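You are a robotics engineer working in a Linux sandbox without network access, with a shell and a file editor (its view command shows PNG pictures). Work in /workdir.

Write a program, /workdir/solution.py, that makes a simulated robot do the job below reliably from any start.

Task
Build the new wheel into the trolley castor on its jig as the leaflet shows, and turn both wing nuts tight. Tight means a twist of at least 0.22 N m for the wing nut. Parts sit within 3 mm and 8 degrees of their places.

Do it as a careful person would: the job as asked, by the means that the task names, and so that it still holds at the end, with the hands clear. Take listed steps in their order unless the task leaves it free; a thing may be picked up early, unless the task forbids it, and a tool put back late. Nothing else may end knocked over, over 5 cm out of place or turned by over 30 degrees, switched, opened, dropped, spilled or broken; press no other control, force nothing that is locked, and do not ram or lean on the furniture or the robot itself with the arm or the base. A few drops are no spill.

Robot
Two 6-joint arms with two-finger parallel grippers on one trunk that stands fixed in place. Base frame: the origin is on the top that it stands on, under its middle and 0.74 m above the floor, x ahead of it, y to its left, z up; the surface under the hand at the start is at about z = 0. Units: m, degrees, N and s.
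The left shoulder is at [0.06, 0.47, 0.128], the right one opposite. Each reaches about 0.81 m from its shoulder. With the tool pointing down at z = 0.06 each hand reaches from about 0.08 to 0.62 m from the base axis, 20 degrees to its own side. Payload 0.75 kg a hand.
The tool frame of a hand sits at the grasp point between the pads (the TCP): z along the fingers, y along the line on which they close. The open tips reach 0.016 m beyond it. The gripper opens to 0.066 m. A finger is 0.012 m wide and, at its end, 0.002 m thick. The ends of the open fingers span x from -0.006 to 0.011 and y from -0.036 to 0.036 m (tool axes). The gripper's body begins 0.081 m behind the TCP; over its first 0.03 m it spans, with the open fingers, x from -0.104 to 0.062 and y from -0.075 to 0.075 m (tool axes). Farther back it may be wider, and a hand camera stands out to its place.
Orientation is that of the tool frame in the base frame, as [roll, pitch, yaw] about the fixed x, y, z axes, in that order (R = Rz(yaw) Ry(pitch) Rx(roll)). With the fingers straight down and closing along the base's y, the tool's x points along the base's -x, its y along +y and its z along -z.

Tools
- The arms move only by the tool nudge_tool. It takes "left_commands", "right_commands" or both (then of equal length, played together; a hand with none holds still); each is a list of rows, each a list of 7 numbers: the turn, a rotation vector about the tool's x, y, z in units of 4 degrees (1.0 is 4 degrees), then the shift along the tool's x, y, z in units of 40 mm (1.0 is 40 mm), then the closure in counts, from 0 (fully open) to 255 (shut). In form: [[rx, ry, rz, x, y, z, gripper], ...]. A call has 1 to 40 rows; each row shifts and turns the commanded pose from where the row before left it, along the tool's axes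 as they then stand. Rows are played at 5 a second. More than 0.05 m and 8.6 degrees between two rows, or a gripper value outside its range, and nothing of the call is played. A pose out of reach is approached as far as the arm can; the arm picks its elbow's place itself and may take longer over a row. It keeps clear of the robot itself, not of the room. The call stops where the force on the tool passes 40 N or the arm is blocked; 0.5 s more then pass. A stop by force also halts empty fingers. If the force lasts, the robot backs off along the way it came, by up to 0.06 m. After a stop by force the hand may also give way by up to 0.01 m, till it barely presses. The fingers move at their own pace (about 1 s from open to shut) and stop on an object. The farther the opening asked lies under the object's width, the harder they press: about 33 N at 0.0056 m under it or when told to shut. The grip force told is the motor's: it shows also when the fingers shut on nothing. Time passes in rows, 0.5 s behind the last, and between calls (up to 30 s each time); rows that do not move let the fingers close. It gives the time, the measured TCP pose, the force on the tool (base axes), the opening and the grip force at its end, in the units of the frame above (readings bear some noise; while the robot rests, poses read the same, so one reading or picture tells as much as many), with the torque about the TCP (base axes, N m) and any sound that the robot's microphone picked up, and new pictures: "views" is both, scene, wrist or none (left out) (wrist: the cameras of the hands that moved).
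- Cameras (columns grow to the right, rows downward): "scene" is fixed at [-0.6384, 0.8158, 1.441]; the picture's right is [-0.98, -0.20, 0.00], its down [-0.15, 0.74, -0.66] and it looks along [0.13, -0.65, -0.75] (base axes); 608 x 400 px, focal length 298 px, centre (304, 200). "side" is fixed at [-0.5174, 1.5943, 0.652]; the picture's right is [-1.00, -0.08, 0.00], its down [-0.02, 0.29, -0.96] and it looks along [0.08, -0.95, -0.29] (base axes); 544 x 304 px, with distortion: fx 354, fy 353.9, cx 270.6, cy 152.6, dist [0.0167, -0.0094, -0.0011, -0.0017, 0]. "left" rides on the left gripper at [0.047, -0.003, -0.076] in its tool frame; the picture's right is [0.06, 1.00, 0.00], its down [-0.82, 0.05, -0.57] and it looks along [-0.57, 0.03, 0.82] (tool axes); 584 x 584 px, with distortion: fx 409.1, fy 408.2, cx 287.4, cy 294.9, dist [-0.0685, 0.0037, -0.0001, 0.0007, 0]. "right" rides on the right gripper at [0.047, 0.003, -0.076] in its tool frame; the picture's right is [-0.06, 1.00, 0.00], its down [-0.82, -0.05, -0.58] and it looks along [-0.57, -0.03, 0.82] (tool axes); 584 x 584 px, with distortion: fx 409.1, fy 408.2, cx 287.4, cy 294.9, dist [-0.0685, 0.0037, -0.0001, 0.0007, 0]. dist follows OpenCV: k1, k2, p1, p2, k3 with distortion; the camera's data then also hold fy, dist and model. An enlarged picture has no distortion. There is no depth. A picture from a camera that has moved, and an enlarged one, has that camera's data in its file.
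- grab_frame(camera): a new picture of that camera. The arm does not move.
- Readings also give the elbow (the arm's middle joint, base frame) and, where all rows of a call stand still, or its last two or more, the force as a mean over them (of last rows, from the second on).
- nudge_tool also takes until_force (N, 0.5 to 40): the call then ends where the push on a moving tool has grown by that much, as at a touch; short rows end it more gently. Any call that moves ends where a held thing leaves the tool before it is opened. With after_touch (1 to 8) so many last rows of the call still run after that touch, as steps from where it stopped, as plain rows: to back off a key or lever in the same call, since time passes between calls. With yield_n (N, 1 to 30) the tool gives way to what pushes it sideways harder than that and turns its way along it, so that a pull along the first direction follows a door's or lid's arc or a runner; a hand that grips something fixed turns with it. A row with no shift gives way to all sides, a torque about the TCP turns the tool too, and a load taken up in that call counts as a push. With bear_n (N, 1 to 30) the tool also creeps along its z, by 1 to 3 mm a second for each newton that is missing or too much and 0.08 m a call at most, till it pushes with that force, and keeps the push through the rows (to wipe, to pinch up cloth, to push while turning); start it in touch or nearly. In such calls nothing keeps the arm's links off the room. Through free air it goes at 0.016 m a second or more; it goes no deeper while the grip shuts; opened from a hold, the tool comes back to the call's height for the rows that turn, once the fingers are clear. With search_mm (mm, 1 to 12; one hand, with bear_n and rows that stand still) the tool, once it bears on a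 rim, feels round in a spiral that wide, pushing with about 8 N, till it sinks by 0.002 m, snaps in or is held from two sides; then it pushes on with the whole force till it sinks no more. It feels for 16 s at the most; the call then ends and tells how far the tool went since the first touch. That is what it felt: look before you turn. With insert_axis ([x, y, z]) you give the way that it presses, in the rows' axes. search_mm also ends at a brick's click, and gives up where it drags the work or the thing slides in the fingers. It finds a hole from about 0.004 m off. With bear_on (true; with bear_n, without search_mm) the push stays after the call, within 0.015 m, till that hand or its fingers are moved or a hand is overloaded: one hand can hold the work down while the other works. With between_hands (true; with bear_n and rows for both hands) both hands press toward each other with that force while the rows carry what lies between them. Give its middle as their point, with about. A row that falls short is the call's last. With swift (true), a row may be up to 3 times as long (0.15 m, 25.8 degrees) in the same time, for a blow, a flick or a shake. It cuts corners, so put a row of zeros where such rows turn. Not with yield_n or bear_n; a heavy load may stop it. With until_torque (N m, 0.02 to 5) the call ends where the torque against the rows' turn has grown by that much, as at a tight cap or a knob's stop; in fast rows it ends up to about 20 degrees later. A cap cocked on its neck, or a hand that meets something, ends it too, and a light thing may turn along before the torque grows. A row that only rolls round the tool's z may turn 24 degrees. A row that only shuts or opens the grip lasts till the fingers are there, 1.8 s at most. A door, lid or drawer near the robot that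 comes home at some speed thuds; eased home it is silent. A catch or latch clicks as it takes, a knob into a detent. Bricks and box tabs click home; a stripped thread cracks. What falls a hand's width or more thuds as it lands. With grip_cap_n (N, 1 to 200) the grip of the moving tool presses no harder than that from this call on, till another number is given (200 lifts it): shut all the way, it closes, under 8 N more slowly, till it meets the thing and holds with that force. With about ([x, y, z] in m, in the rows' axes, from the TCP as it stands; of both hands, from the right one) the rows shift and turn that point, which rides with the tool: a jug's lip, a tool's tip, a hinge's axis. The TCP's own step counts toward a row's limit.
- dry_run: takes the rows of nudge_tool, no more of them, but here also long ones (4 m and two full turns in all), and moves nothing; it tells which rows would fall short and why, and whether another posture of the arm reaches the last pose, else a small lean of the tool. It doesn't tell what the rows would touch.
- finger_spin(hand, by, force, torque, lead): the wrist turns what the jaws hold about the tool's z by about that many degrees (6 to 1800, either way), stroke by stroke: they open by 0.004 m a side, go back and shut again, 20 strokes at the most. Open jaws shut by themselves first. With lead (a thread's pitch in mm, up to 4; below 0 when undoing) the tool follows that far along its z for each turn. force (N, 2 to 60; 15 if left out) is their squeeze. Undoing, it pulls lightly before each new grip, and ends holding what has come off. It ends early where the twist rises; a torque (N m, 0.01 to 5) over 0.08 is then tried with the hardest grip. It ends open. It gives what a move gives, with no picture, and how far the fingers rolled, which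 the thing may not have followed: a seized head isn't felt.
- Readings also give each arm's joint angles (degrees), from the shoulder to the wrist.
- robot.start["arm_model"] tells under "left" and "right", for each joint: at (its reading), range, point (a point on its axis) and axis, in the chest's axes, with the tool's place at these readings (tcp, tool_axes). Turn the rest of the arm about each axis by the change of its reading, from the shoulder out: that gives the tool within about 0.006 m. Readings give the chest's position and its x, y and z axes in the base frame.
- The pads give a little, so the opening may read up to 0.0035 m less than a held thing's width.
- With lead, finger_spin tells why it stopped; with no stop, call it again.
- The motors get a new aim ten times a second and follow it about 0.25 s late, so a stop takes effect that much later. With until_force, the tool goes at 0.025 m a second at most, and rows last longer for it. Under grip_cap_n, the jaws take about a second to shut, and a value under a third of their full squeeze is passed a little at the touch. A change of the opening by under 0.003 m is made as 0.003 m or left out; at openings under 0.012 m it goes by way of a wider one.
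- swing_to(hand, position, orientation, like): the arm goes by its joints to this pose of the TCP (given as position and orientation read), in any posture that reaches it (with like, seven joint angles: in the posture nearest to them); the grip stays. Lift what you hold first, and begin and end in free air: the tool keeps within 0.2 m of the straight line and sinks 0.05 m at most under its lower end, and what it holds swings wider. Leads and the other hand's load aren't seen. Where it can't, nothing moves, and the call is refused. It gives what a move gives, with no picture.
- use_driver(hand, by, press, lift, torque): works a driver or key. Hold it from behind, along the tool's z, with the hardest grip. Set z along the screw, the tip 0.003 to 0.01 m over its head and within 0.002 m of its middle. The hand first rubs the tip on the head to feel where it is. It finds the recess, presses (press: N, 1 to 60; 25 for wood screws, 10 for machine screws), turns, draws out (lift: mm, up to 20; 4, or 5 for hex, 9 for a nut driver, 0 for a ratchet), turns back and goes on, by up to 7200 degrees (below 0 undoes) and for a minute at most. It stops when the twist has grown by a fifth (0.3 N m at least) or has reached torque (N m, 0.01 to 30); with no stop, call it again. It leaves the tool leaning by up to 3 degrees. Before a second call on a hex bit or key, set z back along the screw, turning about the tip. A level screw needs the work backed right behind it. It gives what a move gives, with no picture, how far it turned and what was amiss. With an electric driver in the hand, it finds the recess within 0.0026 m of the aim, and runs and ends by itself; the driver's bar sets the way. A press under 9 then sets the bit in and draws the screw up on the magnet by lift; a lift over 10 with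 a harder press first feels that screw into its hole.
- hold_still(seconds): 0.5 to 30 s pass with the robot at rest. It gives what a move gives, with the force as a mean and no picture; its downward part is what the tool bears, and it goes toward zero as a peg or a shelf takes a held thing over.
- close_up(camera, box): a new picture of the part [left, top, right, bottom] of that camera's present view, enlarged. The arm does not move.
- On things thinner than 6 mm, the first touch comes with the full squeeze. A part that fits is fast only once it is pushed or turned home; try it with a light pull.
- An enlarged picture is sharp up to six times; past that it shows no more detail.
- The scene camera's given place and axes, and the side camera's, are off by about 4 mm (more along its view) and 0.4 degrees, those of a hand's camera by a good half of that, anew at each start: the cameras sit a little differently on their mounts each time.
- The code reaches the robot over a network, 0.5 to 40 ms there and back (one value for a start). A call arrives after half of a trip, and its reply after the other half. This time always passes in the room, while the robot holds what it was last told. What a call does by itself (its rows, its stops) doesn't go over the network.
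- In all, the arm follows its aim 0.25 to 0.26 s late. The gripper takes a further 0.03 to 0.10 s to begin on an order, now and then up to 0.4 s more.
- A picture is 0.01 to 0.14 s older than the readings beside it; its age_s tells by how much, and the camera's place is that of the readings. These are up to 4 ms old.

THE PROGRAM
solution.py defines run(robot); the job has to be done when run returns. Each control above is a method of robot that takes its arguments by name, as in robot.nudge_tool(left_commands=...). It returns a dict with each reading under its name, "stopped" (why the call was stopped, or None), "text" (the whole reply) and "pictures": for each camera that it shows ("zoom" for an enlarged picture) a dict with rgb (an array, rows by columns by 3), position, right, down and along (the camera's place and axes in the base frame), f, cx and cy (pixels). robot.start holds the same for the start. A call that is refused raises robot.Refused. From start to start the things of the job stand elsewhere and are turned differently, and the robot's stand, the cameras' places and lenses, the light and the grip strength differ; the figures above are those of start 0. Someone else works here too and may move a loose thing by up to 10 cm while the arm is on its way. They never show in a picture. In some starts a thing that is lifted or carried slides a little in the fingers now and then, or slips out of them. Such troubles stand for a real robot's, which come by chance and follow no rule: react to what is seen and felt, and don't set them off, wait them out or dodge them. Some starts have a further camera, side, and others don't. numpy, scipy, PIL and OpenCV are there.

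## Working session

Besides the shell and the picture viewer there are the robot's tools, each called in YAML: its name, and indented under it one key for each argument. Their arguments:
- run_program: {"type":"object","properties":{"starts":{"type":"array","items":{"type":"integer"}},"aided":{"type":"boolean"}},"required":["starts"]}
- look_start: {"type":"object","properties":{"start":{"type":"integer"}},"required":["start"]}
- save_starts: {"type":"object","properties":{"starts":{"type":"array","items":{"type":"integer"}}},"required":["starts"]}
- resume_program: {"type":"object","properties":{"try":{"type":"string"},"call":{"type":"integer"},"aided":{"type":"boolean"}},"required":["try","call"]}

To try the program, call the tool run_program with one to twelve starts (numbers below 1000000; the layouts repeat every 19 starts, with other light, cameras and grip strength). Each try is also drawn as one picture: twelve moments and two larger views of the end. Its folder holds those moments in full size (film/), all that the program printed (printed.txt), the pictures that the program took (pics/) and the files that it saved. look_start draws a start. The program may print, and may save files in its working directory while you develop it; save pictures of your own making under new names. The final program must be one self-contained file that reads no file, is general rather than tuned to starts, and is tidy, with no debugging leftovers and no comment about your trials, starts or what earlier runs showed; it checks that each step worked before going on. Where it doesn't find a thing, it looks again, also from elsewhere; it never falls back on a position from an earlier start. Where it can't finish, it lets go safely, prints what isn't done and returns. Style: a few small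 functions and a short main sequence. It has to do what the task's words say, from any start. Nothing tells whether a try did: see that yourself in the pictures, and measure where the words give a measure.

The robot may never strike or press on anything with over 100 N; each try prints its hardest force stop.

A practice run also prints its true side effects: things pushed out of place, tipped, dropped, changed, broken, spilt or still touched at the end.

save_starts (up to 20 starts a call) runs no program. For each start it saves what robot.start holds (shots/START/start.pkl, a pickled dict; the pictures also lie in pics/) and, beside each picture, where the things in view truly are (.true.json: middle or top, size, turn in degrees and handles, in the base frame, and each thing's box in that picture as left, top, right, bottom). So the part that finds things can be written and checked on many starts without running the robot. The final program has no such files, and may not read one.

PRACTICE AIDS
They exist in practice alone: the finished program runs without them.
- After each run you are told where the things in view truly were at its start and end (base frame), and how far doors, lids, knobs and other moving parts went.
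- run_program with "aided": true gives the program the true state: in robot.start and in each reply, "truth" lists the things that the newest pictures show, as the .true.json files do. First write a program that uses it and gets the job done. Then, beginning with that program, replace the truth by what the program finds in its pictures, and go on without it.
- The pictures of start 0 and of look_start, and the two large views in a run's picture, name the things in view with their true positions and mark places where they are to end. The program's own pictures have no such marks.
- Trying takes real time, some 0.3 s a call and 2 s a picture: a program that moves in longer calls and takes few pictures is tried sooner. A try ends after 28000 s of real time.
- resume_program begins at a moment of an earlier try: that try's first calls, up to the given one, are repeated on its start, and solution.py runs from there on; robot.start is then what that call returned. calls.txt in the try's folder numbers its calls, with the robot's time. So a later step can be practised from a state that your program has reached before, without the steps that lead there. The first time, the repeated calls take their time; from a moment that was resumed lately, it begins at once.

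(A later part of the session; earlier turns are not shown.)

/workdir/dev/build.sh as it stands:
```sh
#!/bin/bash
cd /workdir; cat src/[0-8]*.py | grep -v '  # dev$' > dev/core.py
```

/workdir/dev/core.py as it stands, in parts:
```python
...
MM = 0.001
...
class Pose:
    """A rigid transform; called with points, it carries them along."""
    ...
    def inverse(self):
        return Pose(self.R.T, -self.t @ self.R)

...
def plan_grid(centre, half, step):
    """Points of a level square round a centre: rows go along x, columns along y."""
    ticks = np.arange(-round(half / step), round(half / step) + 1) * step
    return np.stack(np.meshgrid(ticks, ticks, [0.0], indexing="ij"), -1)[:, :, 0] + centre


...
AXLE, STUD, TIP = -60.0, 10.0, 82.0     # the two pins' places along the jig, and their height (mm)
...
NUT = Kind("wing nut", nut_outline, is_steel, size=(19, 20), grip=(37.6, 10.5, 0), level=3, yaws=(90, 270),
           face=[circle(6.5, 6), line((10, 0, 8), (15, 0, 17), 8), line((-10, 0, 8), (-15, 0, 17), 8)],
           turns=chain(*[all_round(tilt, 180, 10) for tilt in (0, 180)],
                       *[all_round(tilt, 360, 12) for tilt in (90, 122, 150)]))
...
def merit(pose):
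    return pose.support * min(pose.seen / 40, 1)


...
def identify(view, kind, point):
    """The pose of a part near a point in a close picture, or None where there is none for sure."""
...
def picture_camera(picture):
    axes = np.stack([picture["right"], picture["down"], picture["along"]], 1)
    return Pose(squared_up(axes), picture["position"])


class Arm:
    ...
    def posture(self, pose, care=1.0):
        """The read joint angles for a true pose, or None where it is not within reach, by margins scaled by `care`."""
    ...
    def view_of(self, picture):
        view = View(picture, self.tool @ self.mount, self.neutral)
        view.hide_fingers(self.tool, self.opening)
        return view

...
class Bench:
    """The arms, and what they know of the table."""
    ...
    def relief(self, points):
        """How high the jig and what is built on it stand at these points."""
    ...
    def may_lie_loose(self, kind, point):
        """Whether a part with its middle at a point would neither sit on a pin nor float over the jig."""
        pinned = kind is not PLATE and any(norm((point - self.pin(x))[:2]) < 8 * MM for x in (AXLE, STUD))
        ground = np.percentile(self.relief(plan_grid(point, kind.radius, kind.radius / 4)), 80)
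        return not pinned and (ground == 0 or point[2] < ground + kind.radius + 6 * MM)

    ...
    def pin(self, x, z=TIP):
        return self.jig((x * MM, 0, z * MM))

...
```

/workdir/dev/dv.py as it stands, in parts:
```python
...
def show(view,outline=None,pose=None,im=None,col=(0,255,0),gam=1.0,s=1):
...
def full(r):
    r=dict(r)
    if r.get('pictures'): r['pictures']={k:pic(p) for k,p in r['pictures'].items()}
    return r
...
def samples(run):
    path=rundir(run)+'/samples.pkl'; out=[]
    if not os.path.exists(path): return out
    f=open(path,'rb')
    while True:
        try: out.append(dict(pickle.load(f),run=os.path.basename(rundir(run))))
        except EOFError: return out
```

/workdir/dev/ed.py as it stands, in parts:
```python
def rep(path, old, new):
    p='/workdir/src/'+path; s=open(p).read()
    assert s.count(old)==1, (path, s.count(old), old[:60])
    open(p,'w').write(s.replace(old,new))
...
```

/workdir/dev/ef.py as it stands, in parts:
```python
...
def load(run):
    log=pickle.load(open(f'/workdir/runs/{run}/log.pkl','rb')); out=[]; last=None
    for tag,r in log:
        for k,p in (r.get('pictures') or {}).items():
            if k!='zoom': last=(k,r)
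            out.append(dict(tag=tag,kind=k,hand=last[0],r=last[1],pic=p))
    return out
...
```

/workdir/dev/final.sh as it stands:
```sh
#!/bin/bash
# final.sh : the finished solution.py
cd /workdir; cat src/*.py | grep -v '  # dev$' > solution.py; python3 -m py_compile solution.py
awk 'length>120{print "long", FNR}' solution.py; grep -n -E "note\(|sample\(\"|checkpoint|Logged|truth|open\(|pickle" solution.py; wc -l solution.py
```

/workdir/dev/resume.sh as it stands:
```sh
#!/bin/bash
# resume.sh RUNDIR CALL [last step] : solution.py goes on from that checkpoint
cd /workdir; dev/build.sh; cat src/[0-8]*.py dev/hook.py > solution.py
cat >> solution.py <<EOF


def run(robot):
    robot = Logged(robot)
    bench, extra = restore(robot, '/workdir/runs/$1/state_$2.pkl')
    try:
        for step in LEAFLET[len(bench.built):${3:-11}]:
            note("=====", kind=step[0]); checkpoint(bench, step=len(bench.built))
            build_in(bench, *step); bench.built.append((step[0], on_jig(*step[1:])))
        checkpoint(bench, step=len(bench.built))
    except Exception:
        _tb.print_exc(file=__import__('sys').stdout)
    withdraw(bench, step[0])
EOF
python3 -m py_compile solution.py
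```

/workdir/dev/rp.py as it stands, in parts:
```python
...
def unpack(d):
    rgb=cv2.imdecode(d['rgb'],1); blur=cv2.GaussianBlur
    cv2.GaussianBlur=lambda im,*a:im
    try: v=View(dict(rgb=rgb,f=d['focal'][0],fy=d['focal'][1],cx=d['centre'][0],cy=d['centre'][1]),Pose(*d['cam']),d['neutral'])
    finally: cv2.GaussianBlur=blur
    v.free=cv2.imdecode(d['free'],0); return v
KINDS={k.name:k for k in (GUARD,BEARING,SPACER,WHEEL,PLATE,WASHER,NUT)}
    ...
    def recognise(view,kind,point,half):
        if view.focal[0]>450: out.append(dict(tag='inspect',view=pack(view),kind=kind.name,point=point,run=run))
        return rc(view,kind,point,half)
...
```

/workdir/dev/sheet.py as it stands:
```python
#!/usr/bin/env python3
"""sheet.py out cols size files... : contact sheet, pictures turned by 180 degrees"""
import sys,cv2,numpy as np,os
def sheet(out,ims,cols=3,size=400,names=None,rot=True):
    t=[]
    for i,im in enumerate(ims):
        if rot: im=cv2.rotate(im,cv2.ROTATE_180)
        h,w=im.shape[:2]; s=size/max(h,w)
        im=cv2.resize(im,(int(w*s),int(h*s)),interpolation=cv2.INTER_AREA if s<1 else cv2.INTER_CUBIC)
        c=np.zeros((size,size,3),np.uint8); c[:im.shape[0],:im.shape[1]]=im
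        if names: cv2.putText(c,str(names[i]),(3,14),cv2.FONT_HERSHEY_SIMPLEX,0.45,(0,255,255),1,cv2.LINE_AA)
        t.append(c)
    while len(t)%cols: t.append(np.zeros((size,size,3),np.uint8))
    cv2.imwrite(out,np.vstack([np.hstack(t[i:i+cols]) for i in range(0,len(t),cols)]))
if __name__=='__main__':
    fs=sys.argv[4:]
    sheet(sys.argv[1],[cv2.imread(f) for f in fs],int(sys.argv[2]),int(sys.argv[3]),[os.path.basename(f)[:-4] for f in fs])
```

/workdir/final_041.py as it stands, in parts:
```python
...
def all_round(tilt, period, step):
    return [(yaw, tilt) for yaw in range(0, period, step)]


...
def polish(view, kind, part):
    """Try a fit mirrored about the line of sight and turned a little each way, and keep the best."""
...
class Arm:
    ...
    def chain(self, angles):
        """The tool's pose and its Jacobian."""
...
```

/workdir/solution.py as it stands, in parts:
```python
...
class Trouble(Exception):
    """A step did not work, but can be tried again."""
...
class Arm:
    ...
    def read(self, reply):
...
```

resume_program:
  try: "041_start950"
  call: 1
  aided: false

```text
start 950: the program ran to its end; ended at 81 s after 36 calls; force stops 0; side effects: none; picture: runs/044_start950/film.png
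truly, at the start (base frame, m): castor fork middle [0.273, 0.055, 0.041], turned 137.0 degrees; thread guard middle [0.235, 0.331, 0.019], turned 88.0 degrees; thread guard middle [0.233, 0.241, 0.019], turned 88.0 degrees; ball bearing middle [0.326, 0.348, 0.02], turned 88.0 degrees; ball bearing middle [0.322, 0.218, 0.02], turned 88.0 degrees; brass spacer middle [0.383, 0.388, 0.007], turned -61.0 degrees; new trolley wheel middle [0.321, -0.183, 0.027], turned 91.0 degrees; fork side plate middle [0.318, -0.303, 0.026], turned 1.0 degrees; wing nut middle [0.159, -0.205, 0.01], turned -60.0 degrees; wing nut middle [0.148, -0.314, 0.01], turned 101.0 degrees; hub parts board middle [0.279, 0.285, 0.01], turned -92.0 degrees; castor leaflet middle [0.513, 0.035, 0.133], turned -88.0 degrees; wheel board middle [0.292, -0.239, 0.01], turned -89.0 degrees; special offer card middle [0.335, 0.224, -0.203], turned -89.0 degrees; small toilet gel bottle middle [0.316, -0.175, -0.171], turned -69.0 degrees; small dish liquid bottle middle [0.401, -0.174, -0.171], turned 41.0 degrees
truly, at the end (base frame, m): castor fork middle [0.273, 0.055, 0.041], turned 137.0 degrees; thread guard middle [0.235, 0.331, 0.019], turned 88.0 degrees; thread guard middle [0.233, 0.241, 0.019], turned 88.0 degrees; ball bearing middle [0.326, 0.348, 0.02], turned 88.0 degrees; ball bearing middle [0.322, 0.218, 0.02], turned 88.0 degrees; brass spacer middle [0.383, 0.388, 0.007], turned -61.0 degrees; new trolley wheel middle [0.321, -0.183, 0.027], turned 91.0 degrees; fork side plate middle [0.318, -0.303, 0.026], turned 1.0 degrees; flat washer middle [0.23, -0.145, 0.017], turned 91.0 degrees; flat washer middle [0.231, -0.2, 0.017], turned 91.0 degrees; wing nut middle [0.159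, -0.205, 0.01], turned -60.0 degrees; wing nut middle [0.148, -0.314, 0.01], turned 101.0 degrees; hub parts board middle [0.279, 0.285, 0.01], turned -92.0 degrees; wheel board middle [0.292, -0.239, 0.01], turned -89.0 degrees; small floor cleaner bottle middle [0.317, -0.271, -0.171], turned -14.0 degrees; shelf divider middle [0.258, 0.274, -0.214], turned -89.0 degrees
```

```bash
cd /workdir && cp final_041.py solution.py && R=$(ls -t runs | head -1) && echo $R && ls runs/$R && cat runs/$R/notes.txt
```

```text
044_start950
calls.txt
film
film.png
log.pkl
notes.txt
pics
printed.txt
solution.py
state_36.pkl
[36 81s 146] bearings   seen=['l', 'l', 'l', 'l', 'l', 'l', 'l', 'r', 'r', 'r', 'r', 'r', 'r', 'r']
[36 81s 146] checkpoint   step=10
```

```bash
cd /workdir && dev/resume.sh 044_start950 36 && sed -n 480,570p final_041.py
```

```text
NUT = Kind("wing nut", nut_outline, is_steel, size=(19, 20), grip=(37.6, 10.5, 0), level=3, yaws=(90, 270),
           face=[circle(6.5, 6), line((10, 0, 8), (15, 0, 17), 8), line((-10, 0, 8), (-15, 0, 17), 8)],
           turns=chain(*[all_round(tilt, 180, 10) for tilt in (0, 180)],
                       *[all_round(tilt, 360, 12) for tilt in (90, 122, 150)]))


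def refine(view, kind, pose, start=1.0, doubt=(10, 10, 10, 6, 6, 10)):
    """Fit a part's pose closely."""
    pixel = 1 / (MM * view.scale(pose.t))
    size = start * kind.radius / MM / 12
    return fit(view, kind.outline, pose, [max(size * k, 2 * pixel, 0.25) for k in (1.5, 1, 0.6, 0.35, 0.2)], doubt)


def has_colour(view, kind, pose):
    face = pose(kind.face)
    face = face[view.shows(face)]
    if len(face) < 5:
        return False
    share = view.sample(kind.colour(view).astype(np.float32), view.pixels(face)[:, None]).mean()
    return share > (0.25 if kind is NUT else 0.6)


def home_in(view, kind, pose, half):
    """The best fit of a part that lies about as in a pose, but up to `half` aside and a little nearer or farther."""
    sight = pose(kind.middle) - view.camera.t
    poses = [pose.moved(share * sight) for share in np.linspace(-0.075, 0.075, 7)]
    step = max(kind.grain / 2, 0.8 / view.scale(pose.t))
    starts = match(view, kind.outline, poses, half, step)[:3]
    return max((refine(view, kind, start, 0.5) for start in starts), key=merit)


def merit(pose):
    return pose.support * min(pose.seen / 40, 1)


def likelihood(pose):
    return merit(pose) + 0.1 * (pose.tilt < 5)


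def promise(kind, pose):
    """How much a fit from afar promises. The outline of a leaning ring fits much else."""
    return pose.support * (pose.seen > 20) * ({WASHER: 0.53, BEARING: 0.7}.get(kind, 1) if pose.tilt > 20 else 1)


def recognise(view, kind, point, half, closely=False):
    """The best pose for a part whose middle is seen within `half` of a point, or None.

    Steel that leans may mirror the table, so from close by a good outline counts without the colour.
    """
    poses = [Pose(R, point - R @ kind.middle) for R in kind.turns]
    ranked = match(view, kind.outline, poses, half, max(kind.grain, 0.8 / view.scale(point)))
    upright = next(pose for pose in ranked if pose.tilt < 1)
    ranked = [pose for pose in ranked[:4] if pose.score > 0.75 * ranked[0].score]
    fits = [refine(view, kind, pose) for pose in ranked + [upright] * (upright not in ranked)]
    if closely:
        fits += [home_in(view, kind, pose, 3 * MM) for pose in ranked] + [home_in(view, kind, poses[0], half)]
    fits = [pose for pose in fits if has_colour(view, kind, pose) or closely and pose.tilt > 20 and merit(pose) > 0.75]
    return max(fits, key=likelihood if closely else lambda pose: promise(kind, pose), default=None)


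def polish(view, kind, part):
    """Try a fit mirrored about the line of sight and turned a little each way, and keep the best."""
    for degrees in (14, 7):
        turns = [about(axis, degrees) for axis in (X, -X, Y, -Y, UP, -UP)] + [about(unit(part.t - view.camera.t), 180)]
        poses = [Pose(R @ part.R, part(kind.middle) - R @ part.R @ kind.middle) for R in turns]
        part = max([part] + [home_in(view, kind, pose, 3 * MM) for pose in poses], key=likelihood)
    return part


def identify(view, kind, point):
    """The pose of a part near a point in a close picture, or None where there is none for sure."""
    part = recognise(view, kind, point, 18 * MM, closely=True)
    if part and likelihood(part) < (0.8 if kind is NUT else 0.9):
        again = recognise(view, kind, part(kind.middle), 8 * MM, closely=True)
        part = polish(view, kind, max(part, again or part, key=likelihood))
    if part and kind is PLATE:
        part = max(part, refine(view, kind, part @ flat_pose(0 * X, 180), 0.3), key=merit)
    if not part or merit(part) < (0.62 if kind is NUT else 0.68) or part(kind.face)[:, 2].min() < -6 * MM:
        return None
    doubtful = kind in (WASHER, BEARING) and likelihood(part) < 1
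    return None if doubtful and not is_ring(view, part, point) else part


def is_ring(view, ring, point):
    """Whether what looks like a ring shows its face, and is not just the hub of a wing nut near a point."""
    nut, sight = identify(view, NUT, point), unit(ring.t - view.camera.t)
    hub = nut and min(norm(np.cross(sight, nut(z * MM * UP) - ring(2 * MM * UP))) for z in (0, 9)) < 4 * MM
    return abs(sight @ ring.axis) > 0.3 and not hub


def disc(radius):
```

resume_program:
  try: "041_start950"
  call: 1000
  aided: false

```text
start 950: the program ran to its end; ended at 1735 s after 268 calls; force stops 0; side effects: none; picture: runs/045_start950/film.png
truly, at the start (base frame, m): castor fork middle [0.273, 0.055, 0.041], turned 137.0 degrees; thread guard middle [0.235, 0.331, 0.019], turned 88.0 degrees; thread guard middle [0.233, 0.241, 0.019], turned 88.0 degrees; ball bearing middle [0.326, 0.348, 0.02], turned 88.0 degrees; ball bearing middle [0.322, 0.218, 0.02], turned 88.0 degrees; brass spacer middle [0.383, 0.388, 0.007], turned -61.0 degrees; new trolley wheel middle [0.321, -0.183, 0.027], turned 91.0 degrees; fork side plate middle [0.318, -0.303, 0.026], turned 1.0 degrees; wing nut middle [0.159, -0.205, 0.01], turned -60.0 degrees; wing nut middle [0.148, -0.314, 0.01], turned 101.0 degrees; hub parts board middle [0.279, 0.285, 0.01], turned -92.0 degrees; castor leaflet middle [0.513, 0.035, 0.133], turned -88.0 degrees; wheel board middle [0.292, -0.239, 0.01], turned -89.0 degrees; special offer card middle [0.335, 0.224, -0.203], turned -89.0 degrees; small toilet gel bottle middle [0.316, -0.175, -0.171], turned -69.0 degrees; small dish liquid bottle middle [0.401, -0.174, -0.171], turned 41.0 degrees
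truly, at the end (base frame, m): castor fork middle [0.273, 0.055, 0.041], turned 137.0 degrees; thread guard middle [0.317, 0.015, 0.059], turned 17.0 degrees; new trolley wheel middle [0.317, 0.014, 0.043], turned 153.0 degrees; fork side plate middle [0.293, 0.037, 0.069], turned 136.0 degrees; flat washer middle [0.266, 0.063, 0.067], turned 137.0 degrees; flat washer middle [0.317, 0.014, 0.066], turned 83.0 degrees; wing nut middle [0.266, 0.062, 0.078], turned 164.0 degrees; wing nut middle [0.317, 0.014, 0.077], turned 32.0 degrees; hub parts board middle [0.278, 0.286, 0.01], turned -92.0 degrees; wheel board middle [0.292, -0.239, 0.01], turned -89.0 degrees; small floor cleaner bottle middle [0.317, -0.271, -0.171], turned -14.0 degrees; shelf divider middle [0.258, 0.274, -0.214], turned -89.0 degrees; shelf divider middle [0.296, 0.274, -0.214], turned -89.0 degrees; small bathroom cleaner bottle middle [0.269, 0.476, -0.229], turned -179.0 degrees; small toilet gel bottle middle [0.402, -0.27, -0.171], turned 111.0 degrees; special offer card middle [0.335, 0.224, -0.203], turned -89.0 degrees
Trying again: the wing nut did not come up in the fingers
```

```bash
cd /workdir && cp final_041.py solution.py && R=$(ls -t runs | head -1) && echo $R && cat runs/$R/printed.txt; grep -v settle runs/$R/notes.txt | cut -c1-170 | head -90
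```

```text
045_start950
Trying again: the wing nut did not come up in the fingers
[36 1333s 3646] ===== wing nut 
[36 1333s 3647] checkpoint   step=10
[40 1336s 3653] jig   shift=[0.16, 0.13, 0.23, 0.3, 0.25, -0.15] at=[274.7, 57.1, 0.2] tilt=0.4 sup=0.93/100
[43 1343s 3669] survey  n001 spot=[140.0, -260.0, 0.0]
[45 1345s 3673] survey  n002 spot=[140.0, -310.0, 10.0]
[47 1347s 3679] survey  n003 spot=[50.0, -220.0, 10.0]
[50 1351s 3691] identify wing nut  at=[-52.0, -271.2, 8.6] tilt=2.9 sup=0.37/47
[50 1351s 3691] inspect wing nut n004
[53 1358s 3706] survey  n005 spot=[150.0, -150.0, 10.0]
[55 1360s 3711] survey  n006 spot=[270.0, -260.0, 10.0]
[58 1364s 3724] identify wing nut  at=[380.7, -75.0, 14.1] tilt=120.7 sup=0.70/112
[58 1364s 3724] inspect wing nut n007 at=[380.7, -75.0, 14.1] tilt=120.7 sup=0.70/112
[58 1364s 3724] hindrance   mm=0
[58 1364s 3724] grip   arm=right ready=False lean=120.67
[58 1364s 3724] spot   at=[108.0, -180.0, 0.0] room=0.1
[62 1375s 3748] free wing nut n008 at=[381.8, -74.8, 14.2] tilt=120.7 sup=0.72/68
[62 1375s 3748] again   shift=[1.1, 0.2, 0.15, 0.65, -0.01, -0.62] support=0.72
[68 1379s 3758] gripped   opening=36.7 force=24.8
[81 1400s 3821] opened   force=[-1.2, -1.7, 2.2] z=15.85
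[87 1408s 3840] identify wing nut  at=[98.8, -178.9, 12.6] tilt=120.5 sup=0.73/117
[87 1408s 3840] inspect wing nut n009 at=[98.8, -178.9, 12.6] tilt=120.5 sup=0.73/117
[88 1408s 3844] hindrance   mm=0
[88 1408s 3844] grip   arm=right ready=False lean=82.58
[88 1408s 3844] spot   at=[108.0, -180.0, 0.0] room=0.1
[92 1420s 3866] free wing nut n010 at=[98.4, -179.9, 13.0] tilt=120.5 sup=0.74/119
[92 1420s 3866] again   shift=[-0.37, -0.96, 0.36, -2.71, 0.08, -0.69] support=0.74
[99 1426s 3878] gripped   opening=36.7 force=25.1
[100 1428s 3886] STOPPED   why=stopped in row 8 (right hand): the held thing left the tool; the commanded pose is now the measured one
[101 1430s 3888] opened   force=[-1.3, 2.2, -0.4] z=37.28
[102 1430s 3890] TROUBLE   why=the wing nut did not come up in the fingers at=[78.3, -181.01, 43.17]
[106 1444s 3917] jig   shift=[0.6, 0.07, 0.7, 0.5, 0.0, -0.12] at=[275.2, 57.0, 0.7] tilt=0.5 sup=0.95/115
[111 1455s 3943] identify wing nut  at=[88.3, -177.3, 12.3] tilt=120.7 sup=0.69/111
[111 1455s 3943] inspect wing nut n011 at=[88.3, -177.3, 12.3] tilt=120.7 sup=0.69/111
[112 1455s 3947] hindrance   mm=0
[112 1455s 3947] grip   arm=right ready=False lean=82.73
[115 1462s 3958] survey  n012 spot=[120.0, -180.0, 0.0]
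[115 1462s 3958] spot   at=[196.0, -48.0, 0.0] room=74.36
[118 1469s 3972] free wing nut n013 at=[88.3, -178.4, 9.7] tilt=117.6 sup=0.68/109
[118 1469s 3972] again   shift=[0.01, -1.11, -2.61, -2.86, 3.05, -0.75] support=0.68
[129 1477s 3993] gripped   opening=36.5 force=24.5
[142 1498s 4052] opened   force=[-1.7, 0.4, 0.8] z=23.75
[150 1516s 4089] identify wing nut  at=[195.5, -46.4, 0.2] tilt=0.9 sup=0.84/107
[150 1516s 4089] inspect wing nut n014 at=[195.5, -46.4, 0.2] tilt=0.9 sup=0.84/107
[151 1516s 4090] hindrance   mm=0
[151 1516s 4090] grip   arm=left ready=True lean=0.0
[156 1522s 4100] free wing nut n015 at=[195.5, -46.7, 0.3] tilt=0.0 sup=0.83/107
[156 1522s 4100] again   shift=[0.03, -0.3, 0.04, 0.0, 0.01, 0.03] support=0.83
[164 1528s 4113] gripped   opening=36.7 force=25.0
[169 1536s 4137] free wing nut n016 at=[281.2, 44.7, 99.4] tilt=0.3 sup=0.63/83
[169 1536s 4137] held   shift=[0.22, 0.19, -0.23, -0.0, 0.01, 0.07] support=0.63
[169 1536s 4137] tip  n017 shift=[0.47, -0.08, -0.0] at=[267.6, 63.6, 82.0] tilt=0.0 sup=0.95/35
[190 1554s 4294] tip  n018 shift=[-0.51, -0.38, 0.0] at=[267.1, 63.2, 82.0] tilt=0.0 sup=0.78/29
[190 1554s 4294] placed wing nut n019 high=7.23 at=[267.4, 63.3, 75.2] tilt=1.0 sup=0.86/127
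[190 1554s 4294] centre   miss=[0.13, 0.48, 5.38]
[194 1558s 4301] centre   miss=[0.17, -0.79, 0.08]
[195 1559s 4303] centre   miss=[0.37, -1.22, 0.08]
[196 1562s 4310] centre   miss=[0.34, -0.13, -0.21]
[198 1567s 4353] stroke   wrist=89.15 torque=[0.0, 0.06, 0.05] force=[0.0, -2.5, -2.0] miss=[2.09, -0.48, -0.53]
[200 1569s 4362] centre   miss=[0.99, -0.98, -0.52]
[201 1572s 4367] centre   miss=[-0.17, -0.46, -0.4]
[203 1577s 4411] stroke   wrist=89.62 torque=[-0.08, -0.08, 0.08] force=[-1.9, -0.3, -1.9] miss=[2.12, -0.36, -0.94]
[205 1579s 4420] centre   miss=[0.83, -1.19, -1.03]
[206 1582s 4426] centre   miss=[0.26, -0.78, -1.01]
[208 1586s 4469] stroke   wrist=89.62 torque=[-0.13, -0.07, 0.03] force=[0.8, -4.0, -0.9] miss=[2.57, 0.49, -1.12]
[210 1588s 4479] centre   miss=[0.03, -0.22, -1.0]
[211 1591s 4484] centre   miss=[0.24, -0.22, -1.01]
[213 1596s 4529] stroke   wrist=89.31 torque=[0.01, 0.08, 0.09] force=[1.0, -3.5, -0.8] miss=[2.77, 0.19, -1.02]
[216 1598s 4540] tip  n020 shift=[0.51, -0.16, -0.0] at=[267.6, 63.1, 82.0] tilt=0.0 sup=0.95/35
[216 1598s 4541] placed wing nut n021 high=4.97 at=[267.9, 63.3, 73.0] tilt=1.3 sup=0.86/121
[216 1598s 4541] centre   miss=[0.04, 0.23, -3.26]
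[219 1601s 4547] centre   miss=[-0.57, -0.14, 1.53]
[220 1602s 4548] centre   miss=[-0.57, -0.14, 1.63]
[221 1604s 4554] centre   miss=[-0.72, -0.57, 1.91]
[223 1609s 4594] stroke   wrist=89.34 torque=[0.05, 0.09, 0.04] force=[-1.9, 1.0, 0.6] miss=[2.48, 0.56, 1.9]
[225 1611s 4604] centre   miss=[-0.79, 0.49, 2.03]
[226 1614s 4609] centre   miss=[-0.42, -0.68, 1.71]
[228 1619s 4659] stroke   wrist=89.38 torque=[-0.11, -0.05, 0.04] force=[-3.4, 5.7, 0.2] miss=[2.81, 0.56, 2.09]
[230 1621s 4670] centre   miss=[0.04, -1.35, 1.99]
[231 1623s 4675] centre   miss=[-0.85, 0.47, 2.12]
[233 1628s 4718] stroke   wrist=89.39 torque=[0.13, 0.02, 0.05] force=[-2.2, 2.2, 2.6] miss=[2.66, 1.16, 2.0]
[235 1630s 4729] centre   miss=[-1.49, 0.12, 2.13]
[236 1633s 4734] centre   miss=[-1.59, 0.44, 2.13]
[238 1636s 4764] stroke   wrist=89.28 torque=[-0.03, -0.07, 0.04] force=[-2.6, 3.3, 0.5] miss=[2.65, 1.35, 2.4]
[241 1639s 4776] tip  n022 shift=[-0.5, -0.24, -0.0] at=[267.1, 62.8, 82.0] tilt=0.0 sup=0.95/35
[241 1639s 4776] placed wing nut n023 high=2.61 at=[267.5, 63.2, 70.6] tilt=1.7 sup=0.82/116
[241 1639s 4776] centre   miss=[-1.05, -0.15, 0.79]
[242 1640s 4779] centre   miss=[-0.91, -0.76, 1.08]
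[243 1643s 4784] centre   miss=[-1.68, 0.09, 1.0]
[245 1648s 4831] stroke   wrist=89.45 torque=[0.01, -0.01, 0.02] force=[-2.7, 1.7, 0.2] miss=[2.39, 1.1, 0.97]
[247 1650s 4842] centre   miss=[-1.64, -0.09, 1.19]
```

```bash
cd /workdir && cat > dev/lf5.py <<'EOF'
from rp import *
import json
st=pickle.load(open('/workdir/runs/044_start950/state_36.pkl','rb'))
class R: start=full(st['start'])
b=Bench(R); b.jig=Pose(*st['jig']); b.built=[(KINDS[n],Pose(R_,t)) for n,R_,t in st['built']][:9]
raw=[a.mount for a in b.arms]
for arm,a in zip(b.arms,st['arms']): arm.neutral,arm.mount=a['neutral'],Pose(*a['mount'])
def view(name,i):
    p=json.load(open(f'/workdir/runs/041_start950/pics/{name}.json')); p['rgb']=cv2.imread(f'/workdir/runs/041_start950/pics/{name}.png')[...,::-1].copy()
    arm=b.arms[i]; arm.offsets=np.zeros(6); arm.angles=arm.posture(picture_camera(p)@raw[i].inverse(),0.1); arm.offsets=st['arms'][i]['offsets']
    return arm.view_of(p)
v=view('803_zoom',0); middle=b.pin(AXLE,40); print('pin',b.pin(AXLE))
out=[]
for spot in plan_grid(middle, 0.064, 0.032).reshape(-1, 3):
    tops = b.relief(plan_grid(spot, 0.016, 0.004))
    for low, high in ((5, 27), (27, 52), (52, 70)):
        level = tops[(tops > low * MM) & (tops < high * MM)]
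        if len(level):
            p=recognise(v, NUT, np.r_[spot[:2], np.median(level) + NUT.height / 2], 18 * MM)
            if p: out.append(p)
out.sort(key=lambda p:-p.support)
for p in out[:5]: print(round(p.support,2),p.seen,round(p.tilt),((p(NUT.middle)-b.pin(AXLE,0))*1e3).round(1),b.may_lie_loose(NUT,p(NUT.middle)))
ims=[show(v,NUT.outline,out[0])]
for name,i in (('787_zoom',0),('798_zoom',0),('812_zoom',1)):
    v=view(name,i); p=identify(v,NUT,b.pin(AXLE-10,72)); q=p or recognise(v,NUT,b.pin(AXLE-10,72),18*MM,True)
    print(name,bool(p),q and (round(merit(q),2),round(q.tilt),((q(NUT.middle)-b.pin(AXLE,0))*1e3).round(1),b.may_lie_loose(NUT,q(NUT.middle))))
    ims.append(show(v,NUT.outline,q))
cv2.imwrite('/workdir/pics/stray950.png',np.hstack([cv2.resize(i,(420,420),interpolation=cv2.INTER_AREA) for i in ims]))
EOF
cd dev && python3 lf5.py; cd .. && python3 dev/sheet.py pics/fix950.png 3 420 runs/045_start950/n006* runs/045_start950/n008* $(ls runs/045_start950/pics/*_left.png | head -2)
```

```text
pin [0.31880297 0.01640792 0.082     ]
0.42 41 179 [-48.2  48.7  92.3] False
0.42 41 179 [-48.2  48.8  92.3] False
0.42 41 179 [-47.7  48.7  92.7] False
0.4 51 154 [ 16.1 -49.5  25.8] True
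0.4 42 90 [-20.1  30.2  86.3] True
787_zoom False (0.29, 2, array([12.3, -2.2, 62.8]), np.True_)
798_zoom False (0.34, 120, array([ 4.4, -7.9, 81. ]), np.True_)Traceback (most recent call last):
  File "/workdir/dev/lf5.py", line 25, in <module>
    v=view(name,i); p=identify(v,NUT,b.pin(AXLE-10,72)); q=p or recognise(v,NUT,b.pin(AXLE-10,72),18*MM,True)
  File "/workdir/dev/lf5.py", line 11, in view
    return arm.view_of(p)
           ~~~~~~~~~~~^^^
  File "/workdir/dev/core.py", line 837, in view_of
    view = View(picture, self.tool @ self.mount, self.neutral)
                         ^^^^^^^^^
  File "/workdir/dev/core.py", line 703, in tool
    return self.chain(self.angles + self.offsets)[0]
                      ~~~~~~~~~~~~^~~~~~~~~~~~~~
TypeError: unsupported operand type(s) for +: 'NoneType' and 'float'
```

View /workdir/pics/stray950.png

```text
The path /workdir/pics/stray950.png does not exist. Please provide a valid path.
```

View /workdir/pics/fix950.png

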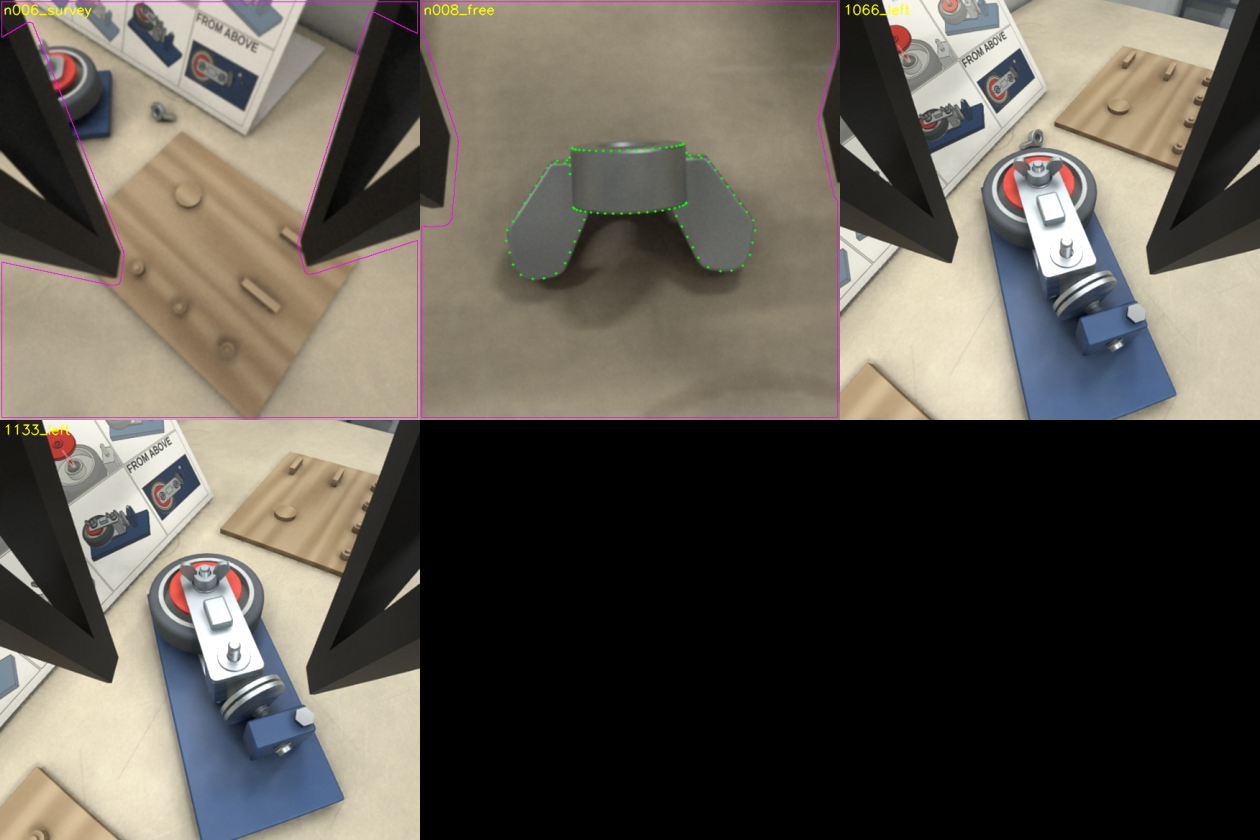

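```bash
cd /workdir && sed -i "s/,('812_zoom',1))/,('812_zoom',0))/" dev/lf5.py && cat >> dev/lf5.py <<'EOF'
NUT.turns=list(NUT.turns)[:1]+list(chain(*[all_round(t,360,8) for t in (30,45,60,75,90,105)]))
for name,i in (('803_zoom',0),('787_zoom',0),('798_zoom',0),('812_zoom',0)):
    v=view(name,i); qs=[recognise(v,NUT,b.pin(AXLE-12,z),14*MM,True) for z in (72,77)]; q=max([q for q in qs if q],key=merit); q=polish(v,NUT,q)
    print(name,q and (round(merit(q),2),round(q.tilt),round(np.degrees(np.arcsin(q.R[2,0]))),((q(NUT.middle)-b.pin(AXLE,0))*1e3).round(1),b.may_lie_loose(NUT,q(NUT.middle))))
    ims.append(show(v,NUT.outline,q))
ims=[cv2.resize(i,(400,400),interpolation=cv2.INTER_AREA) for i in ims]
cv2.imwrite('/workdir/pics/stray950.png',np.vstack([np.hstack(ims[:4]),np.hstack(ims[4:])]))
EOF
cd dev && python3 lf5.py; sed -n 428,470p ../final_041.py
```

```text
pin [0.31880297 0.01640792 0.082     ]
0.42 41 179 [-48.2  48.7  92.3] False
0.42 41 179 [-48.2  48.8  92.3] False
0.42 41 179 [-47.7  48.7  92.7] False
0.4 51 154 [ 16.1 -49.5  25.8] True
0.4 42 90 [-20.1  30.2  86.3] True
787_zoom False (0.29, 2, array([12.3, -2.2, 62.8]), np.True_)
798_zoom False (0.34, 120, array([ 4.4, -7.9, 81. ]), np.True_)
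812_zoom False (0.38, 176, array([-11.1,   7.3,  85.8]), np.True_)
    rays = edges[:, None, :3] + np.arange(1, 25, 1.2)[:, None] * unit(eye - edges[:, None, :3])
    return edges[~inside_nut(rays).any(1)]


def is_steel(view):
    return (view.warmth < -0.09) & (view.warmth > -0.42) | (view.rgb.min(2) > 235)


def is_red(view):
    return (view.warmth > 0.3) & (view.green < -0.15)


def is_brass(view):
    return (view.warmth > 0.28) & (view.green > 0.1)


class Kind:
    """What is known of one kind of part (mm)."""

    def __init__(self, name, outline, colour, size, grip, face, level, turns=((0, 0),), yaws=range(0, 360, 15)):
        self.name, self.outline, self.colour = name, outline, colour
        self.radius, self.height = np.array(size) * MM
        self.middle = UP * self.height / 2
        self.grain = min(self.radius, 14 * MM + self.radius / 5) / 22     # the step of a search for it
        # The fingers' opening on it, the height of their ends over its foot, and their opening to press it down.
        self.width, self.hold, self.rim = np.array(grip) * MM
        self.yaws = yaws                # the ways in which the hand can stand to it
        self.face = np.vstack(face)[:, :3] * MM     # points of its surface that show its colour
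        self.level = level * MM         # about how high its foot lies in store
        self.turns = [about(UP, yaw) @ about(X, tilt) for yaw, tilt in turns]     # the ways in which it can lie

    def hull(self, pose):
        """Points round the whole of the part."""
        if self.outline is plate_outline:
            return pose(np.array([(x, y, z) for x in (-53, 48) for y in (-18, 18) for z in (0, 6)]) * MM)
        return pose(np.vstack([circle(self.radius / MM, z, count=16)[:, :3] for z in (0, self.height / MM)]) * MM)


def all_round(tilt, period, step):
    return [(yaw, tilt) for yaw in range(0, period, step)]


GUARD = Kind("thread guard", guard_outline, is_red, size=(29, 6), grip=(58, 0.5, 13), level=10, face=[circle(20, 5)])Traceback (most recent call last):
  File "/workdir/dev/lf5.py", line 31, in <module>
    v=view(name,i); qs=[recognise(v,NUT,b.pin(AXLE-12,z),14*MM,True) for z in (72,77)]; q=max([q for q in qs if q],key=merit); q=polish(v,NUT,q)
                        ~~~~~~~~~^^^^^^^^^^^^^^^^^^^^^^^^^^^^^^^^^^^
  File "/workdir/dev/core.py", line 529, in recognise
    poses = [Pose(R, point - R @ kind.middle) for R in kind.turns]
                             ~~^~~~~~~~~~~~~
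ValueError: matmul: Input operand 1 has a mismatch in its core dimension 0, with gufunc signature (n?,k),(k,m?)->(n?,m?) (size 3 is different from 2)
```

View /workdir/pics/stray950.png

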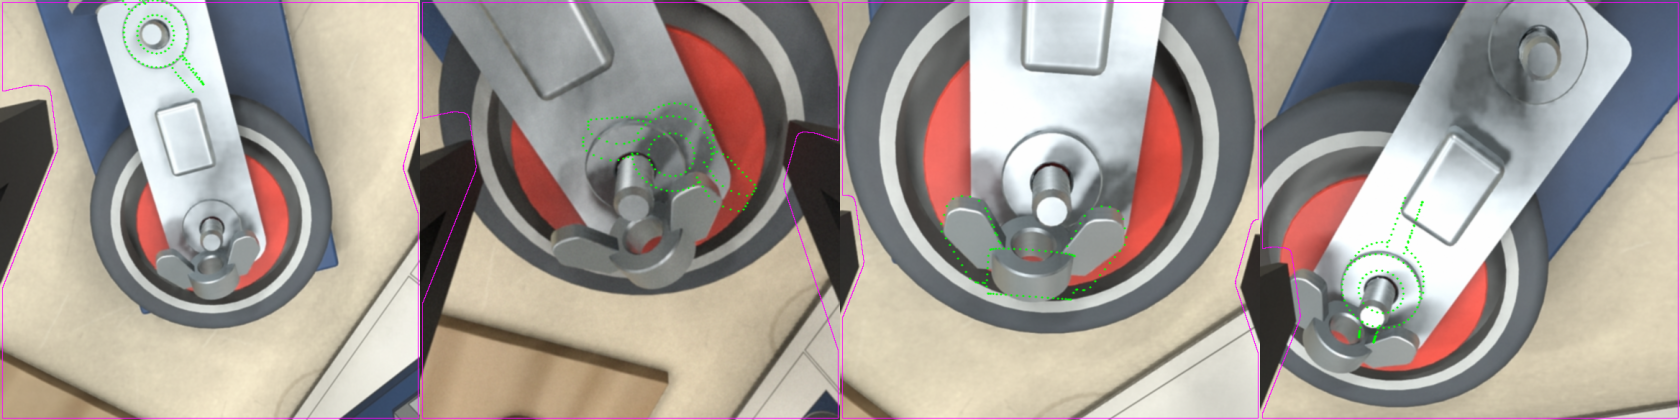

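```bash
cd /workdir && cmp solution.py final_041.py && echo "final 041 in place"; sed -i 's/^NUT.turns=.*/NUT.turns=list(NUT.turns)[:1]+[about(UP,y)@about(X,t) for t in (30,45,60,75,90,105) for y in range(0,360,8)]/' dev/lf5.py && cd dev && timeout 500 python3 lf5.py | tail -4
```

```text
final 041 in place
803_zoom (0.73, 71, -1, array([ 3.9, -7. , 78. ]), np.True_)
787_zoom (0.73, 67, 4, array([ 11.4, -16.1,  73. ]), np.True_)
798_zoom (0.81, 70, 1, array([ 4.6, -8. , 77.2]), np.True_)
812_zoom (0.79, 71, 1, array([ 4.2, -7.6, 77.4]), np.True_)
```

View /workdir/pics/stray950.png

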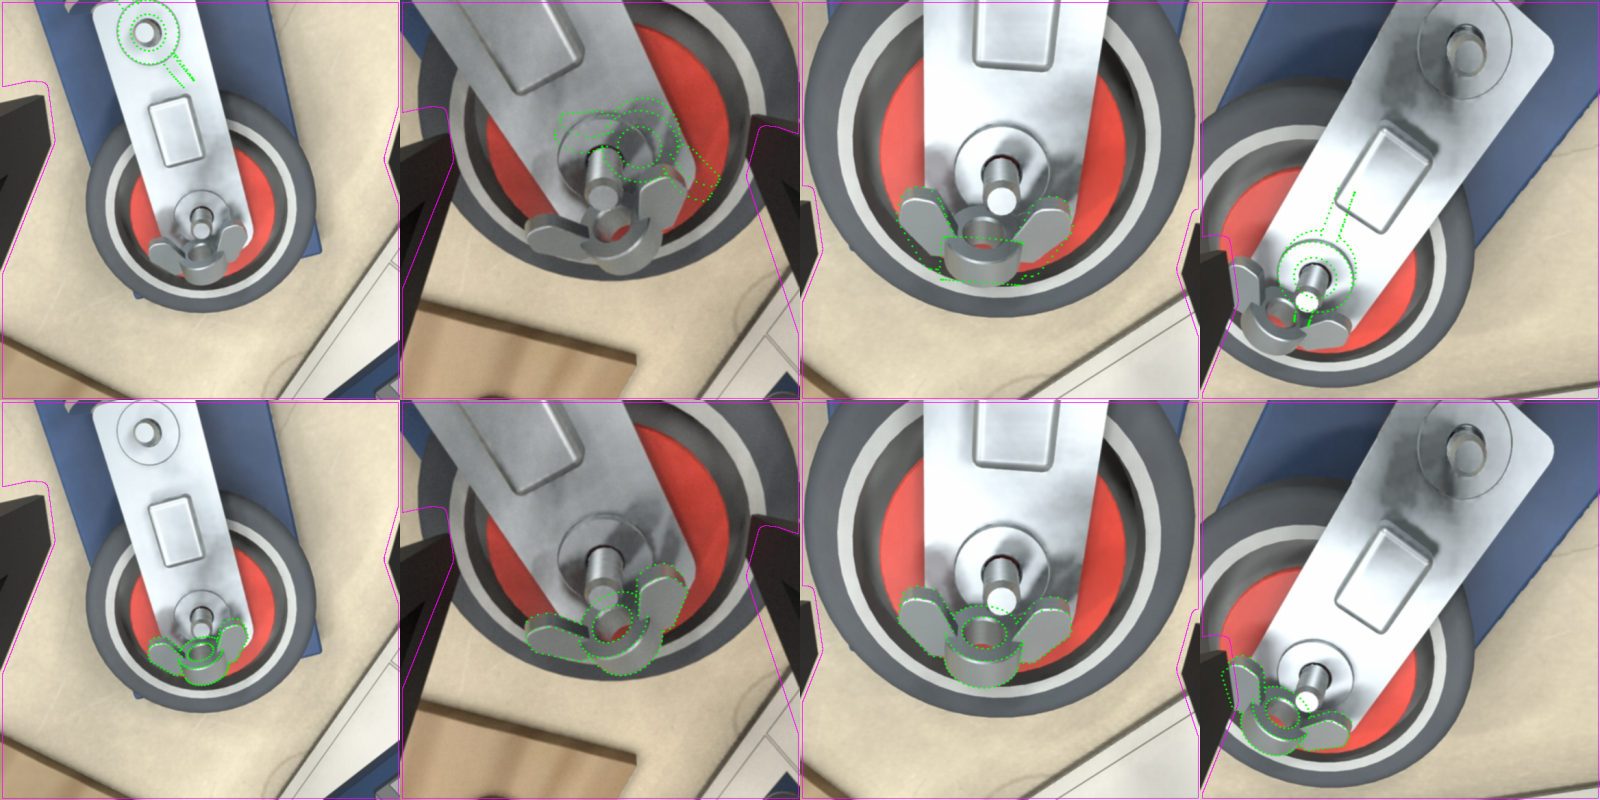

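```bash
cd /workdir && python3 - <<'EOF'
import sys; sys.path.insert(0,'dev')
from ed import *
rep('35_parts.py','for tilt in (90, 122, 150)','for tilt in (64, 90, 122, 150)')
EOF
dev/build.sh; sed '/^NUT.turns=/,$d' dev/lf5.py > dev/lf6.py; cd dev; python3 lf6.py
cat > lf7.py <<'EOF'
"""nut identification on saved close pictures, without and with the new slant"""
from rp import *
new=NUT.turns; old=[R for R in new if abs(np.degrees(np.arccos(R[2,2]))-64)>1]; n=diff=0
for d in sorted(glob.glob('/workdir/runs/'+sys.argv[1]+'_*/samples.pkl')):
    f=open(d,'rb')
    while True:
        try: s=pickle.load(f)
        except EOFError: break
        if s['tag']=='inspect' and s['kind']=='wing nut':
            r=[]
            for NUT.turns in (old,new):
                p=identify(unpack(s['view']),NUT,s['point']); r.append(p and (round(merit(p),2),round(p.tilt),(p.t*1e3).round().tolist()))
            n+=1
            if r[0]!=r[1]: diff+=1; print(d.split('/')[3],s['note'],r,flush=True)
    print('..',n,diff,flush=True)
EOF
(OMP_NUM_THREADS=1 timeout 480 python3 lf7.py 040 > /tmp/a.txt 2>&1 &  OMP_NUM_THREADS=1 timeout 480 python3 lf7.py 038 > /tmp/b.txt 2>&1; wait); for f in /tmp/a.txt /tmp/b.txt; do grep -v '^\.\.' $f; tail -1 $f; done
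```

```text
pin [0.31880297 0.01640792 0.082     ]
0.67 101 70 [ 4.  -7.  77.8] True
0.42 41 179 [-48.1  48.8  92.3] False
0.42 41 179 [-48.2  48.8  92.3] False
0.4 42 90 [-20.1  30.2  86.3] True
0.37 47 154 [ 16.4 -49.6  25.3] True
787_zoom True (0.73, 67, array([ 11.4, -16.1,  73. ]), np.True_)
798_zoom True (0.8, 70, array([ 4.6, -8. , 77.2]), np.True_)
812_zoom True (0.77, 70, array([ 4.2, -7.6, 77.5]), np.True_)
040_start129 64 [(0.87, 1, [188.0, -157.0, 6.0]), (0.88, 1, [188.0, -157.0, 6.0])]
040_start132 61 [(0.83, 1, [128.0, -258.0, -0.0]), (0.83, 1, [128.0, -258.0, -1.0])]
040_start133 63 [(0.86, 1, [164.0, -205.0, 1.0]), (0.85, 1, [164.0, -205.0, 1.0])]
040_start138 76 [(0.8, 1, [182.0, -362.0, 9.0]), (0.81, 1, [182.0, -362.0, 9.0])]
040_start142 73 [(0.83, 139, [196.0, -261.0, 21.0]), (0.84, 139, [196.0, -261.0, 21.0])]
040_start142 78 [(0.84, 0, [101.0, -219.0, -1.0]), (0.85, 0, [101.0, -219.0, -1.0])]
.. 48 6
038_start115 98 [(0.88, 1, [146.0, -310.0, 2.0]), (0.87, 1, [146.0, -310.0, 2.0])]
038_start116 130 [(0.87, 180, [133.0, -234.0, 19.0]), (0.88, 180, [133.0, -234.0, 19.0])]
038_start116 141 [(0.84, 120, [109.0, -179.0, 14.0]), (0.81, 120, [109.0, -179.0, 14.0])]
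038_start121 102 [(0.8, 1, [128.0, -205.0, 1.0]), (0.81, 1, [128.0, -205.0, 1.0])]
038_start122 128 [(0.83, 0, [124.0, -42.0, 0.0]), (0.8, 0, [124.0, -42.0, 1.0])]
.. 84 5
```

```bash
cd /workdir && dev/resume.sh 044_start950 36 10 && python3 - <<'EOF'
s=open('solution.py').read()
s=s.replace("""state_36.pkl')
""","""state_36.pkl')
    bench.built.pop(); real = globals()['fetch']
    def once(*a):
        globals()['fetch'] = real; raise Trouble('resumed after the nut left the pin')
    globals()['fetch'] = once
""")
open('solution.py','w').write(s)
EOF
tail -18 solution.py
```

```text
        _pickle.dump(dict(tag=tag, view=packed, kind=kind and kind.name, note=_NOTE['n'] + 1, **data), f)


def run(robot):
    robot = Logged(robot)
    bench, extra = restore(robot, '/workdir/runs/044_start950/state_36.pkl')
    bench.built.pop(); real = globals()['fetch']
    def once(*a):
        globals()['fetch'] = real; raise Trouble('resumed after the nut left the pin')
    globals()['fetch'] = once
    try:
        for step in LEAFLET[len(bench.built):10]:
            note("=====", kind=step[0]); checkpoint(bench, step=len(bench.built))
            build_in(bench, *step); bench.built.append((step[0], on_jig(*step[1:])))
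        checkpoint(bench, step=len(bench.built))
    except Exception:
        _tb.print_exc(file=__import__('sys').stdout)
    withdraw(bench, step[0])
```

resume_program:
  try: "041_start950"
  call: 736
  aided: false

```text
start 950: the program ran to its end; ended at 914 s after 14 calls; force stops 0; side effects: none; picture: runs/046_start950/film.png
truly, at the start (base frame, m): castor fork middle [0.273, 0.055, 0.041], turned 137.0 degrees; thread guard middle [0.235, 0.331, 0.019], turned 88.0 degrees; thread guard middle [0.233, 0.241, 0.019], turned 88.0 degrees; ball bearing middle [0.326, 0.348, 0.02], turned 88.0 degrees; ball bearing middle [0.322, 0.218, 0.02], turned 88.0 degrees; brass spacer middle [0.383, 0.388, 0.007], turned -61.0 degrees; new trolley wheel middle [0.321, -0.183, 0.027], turned 91.0 degrees; fork side plate middle [0.318, -0.303, 0.026], turned 1.0 degrees; wing nut middle [0.159, -0.205, 0.01], turned -60.0 degrees; wing nut middle [0.148, -0.314, 0.01], turned 101.0 degrees; hub parts board middle [0.279, 0.285, 0.01], turned -92.0 degrees; castor leaflet middle [0.513, 0.035, 0.133], turned -88.0 degrees; wheel board middle [0.292, -0.239, 0.01], turned -89.0 degrees; special offer card middle [0.335, 0.224, -0.203], turned -89.0 degrees; small toilet gel bottle middle [0.316, -0.175, -0.171], turned -69.0 degrees; small dish liquid bottle middle [0.401, -0.174, -0.171], turned 41.0 degrees
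truly, at the end (base frame, m): castor fork middle [0.273, 0.055, 0.041], turned 137.0 degrees; thread guard middle [0.317, 0.014, 0.059], turned 17.0 degrees; new trolley wheel middle [0.317, 0.014, 0.043], turned 153.0 degrees; fork side plate middle [0.293, 0.037, 0.068], turned 137.0 degrees; flat washer middle [0.265, 0.062, 0.067], turned 138.0 degrees; flat washer middle [0.317, 0.014, 0.066], turned 83.0 degrees; wing nut middle [0.322, 0.005, 0.076], turned -134.0 degrees; castor leaflet middle [0.513, 0.035, 0.133], turned -88.0 degrees; hub parts board middle [0.278, 0.286, 0.01], turned -92.0 degrees; wheel board middle [0.292, -0.239, 0.01], turned -89.0 degrees; shelf ticket middle [0.262, -0.01, -0.222], turned -89.0 degrees; shelf ticket middle [0.261, 0.07, -0.222], turned -89.0 degrees; small toilet gel bottle middle [0.316, -0.175, -0.171], turned -69.0 degrees; small dish liquid bottle middle [0.401, -0.174, -0.171], turned 41.0 degrees; shelf divider middle [0.298, 0.172, -0.214], turned -89.0 degrees; shelf divider middle [0.26, 0.172, -0.214], turned -89.0 degrees
Trying again: resumed after the nut left the pin
Trying again: the left arm would meet the robot
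Trying again: the left arm would meet the robot
Trying again: the left arm would meet the robot
Trying again: the left arm would meet the robot
Trying again: the left arm would meet the robot
Trying again: the left arm would meet the robot
Trying again: the left arm would meet the robot
Trying again: the left arm would meet the robot
Trying again: the left arm would meet the robot
Traceback (most recent call last):
  File "solution.py", line 1965, in run
    build_in(bench, *step); bench.built.append((step[0], on_jig(*step[1:])))
    ~~~~~~~~^^^^^^^^^^^^^^
  File "solution.py", line 1845, in build_in
    raise Stuck(f"the {kind.name} could not be built in")
<run_path>.Stuck: the wing nut could not be built in
```

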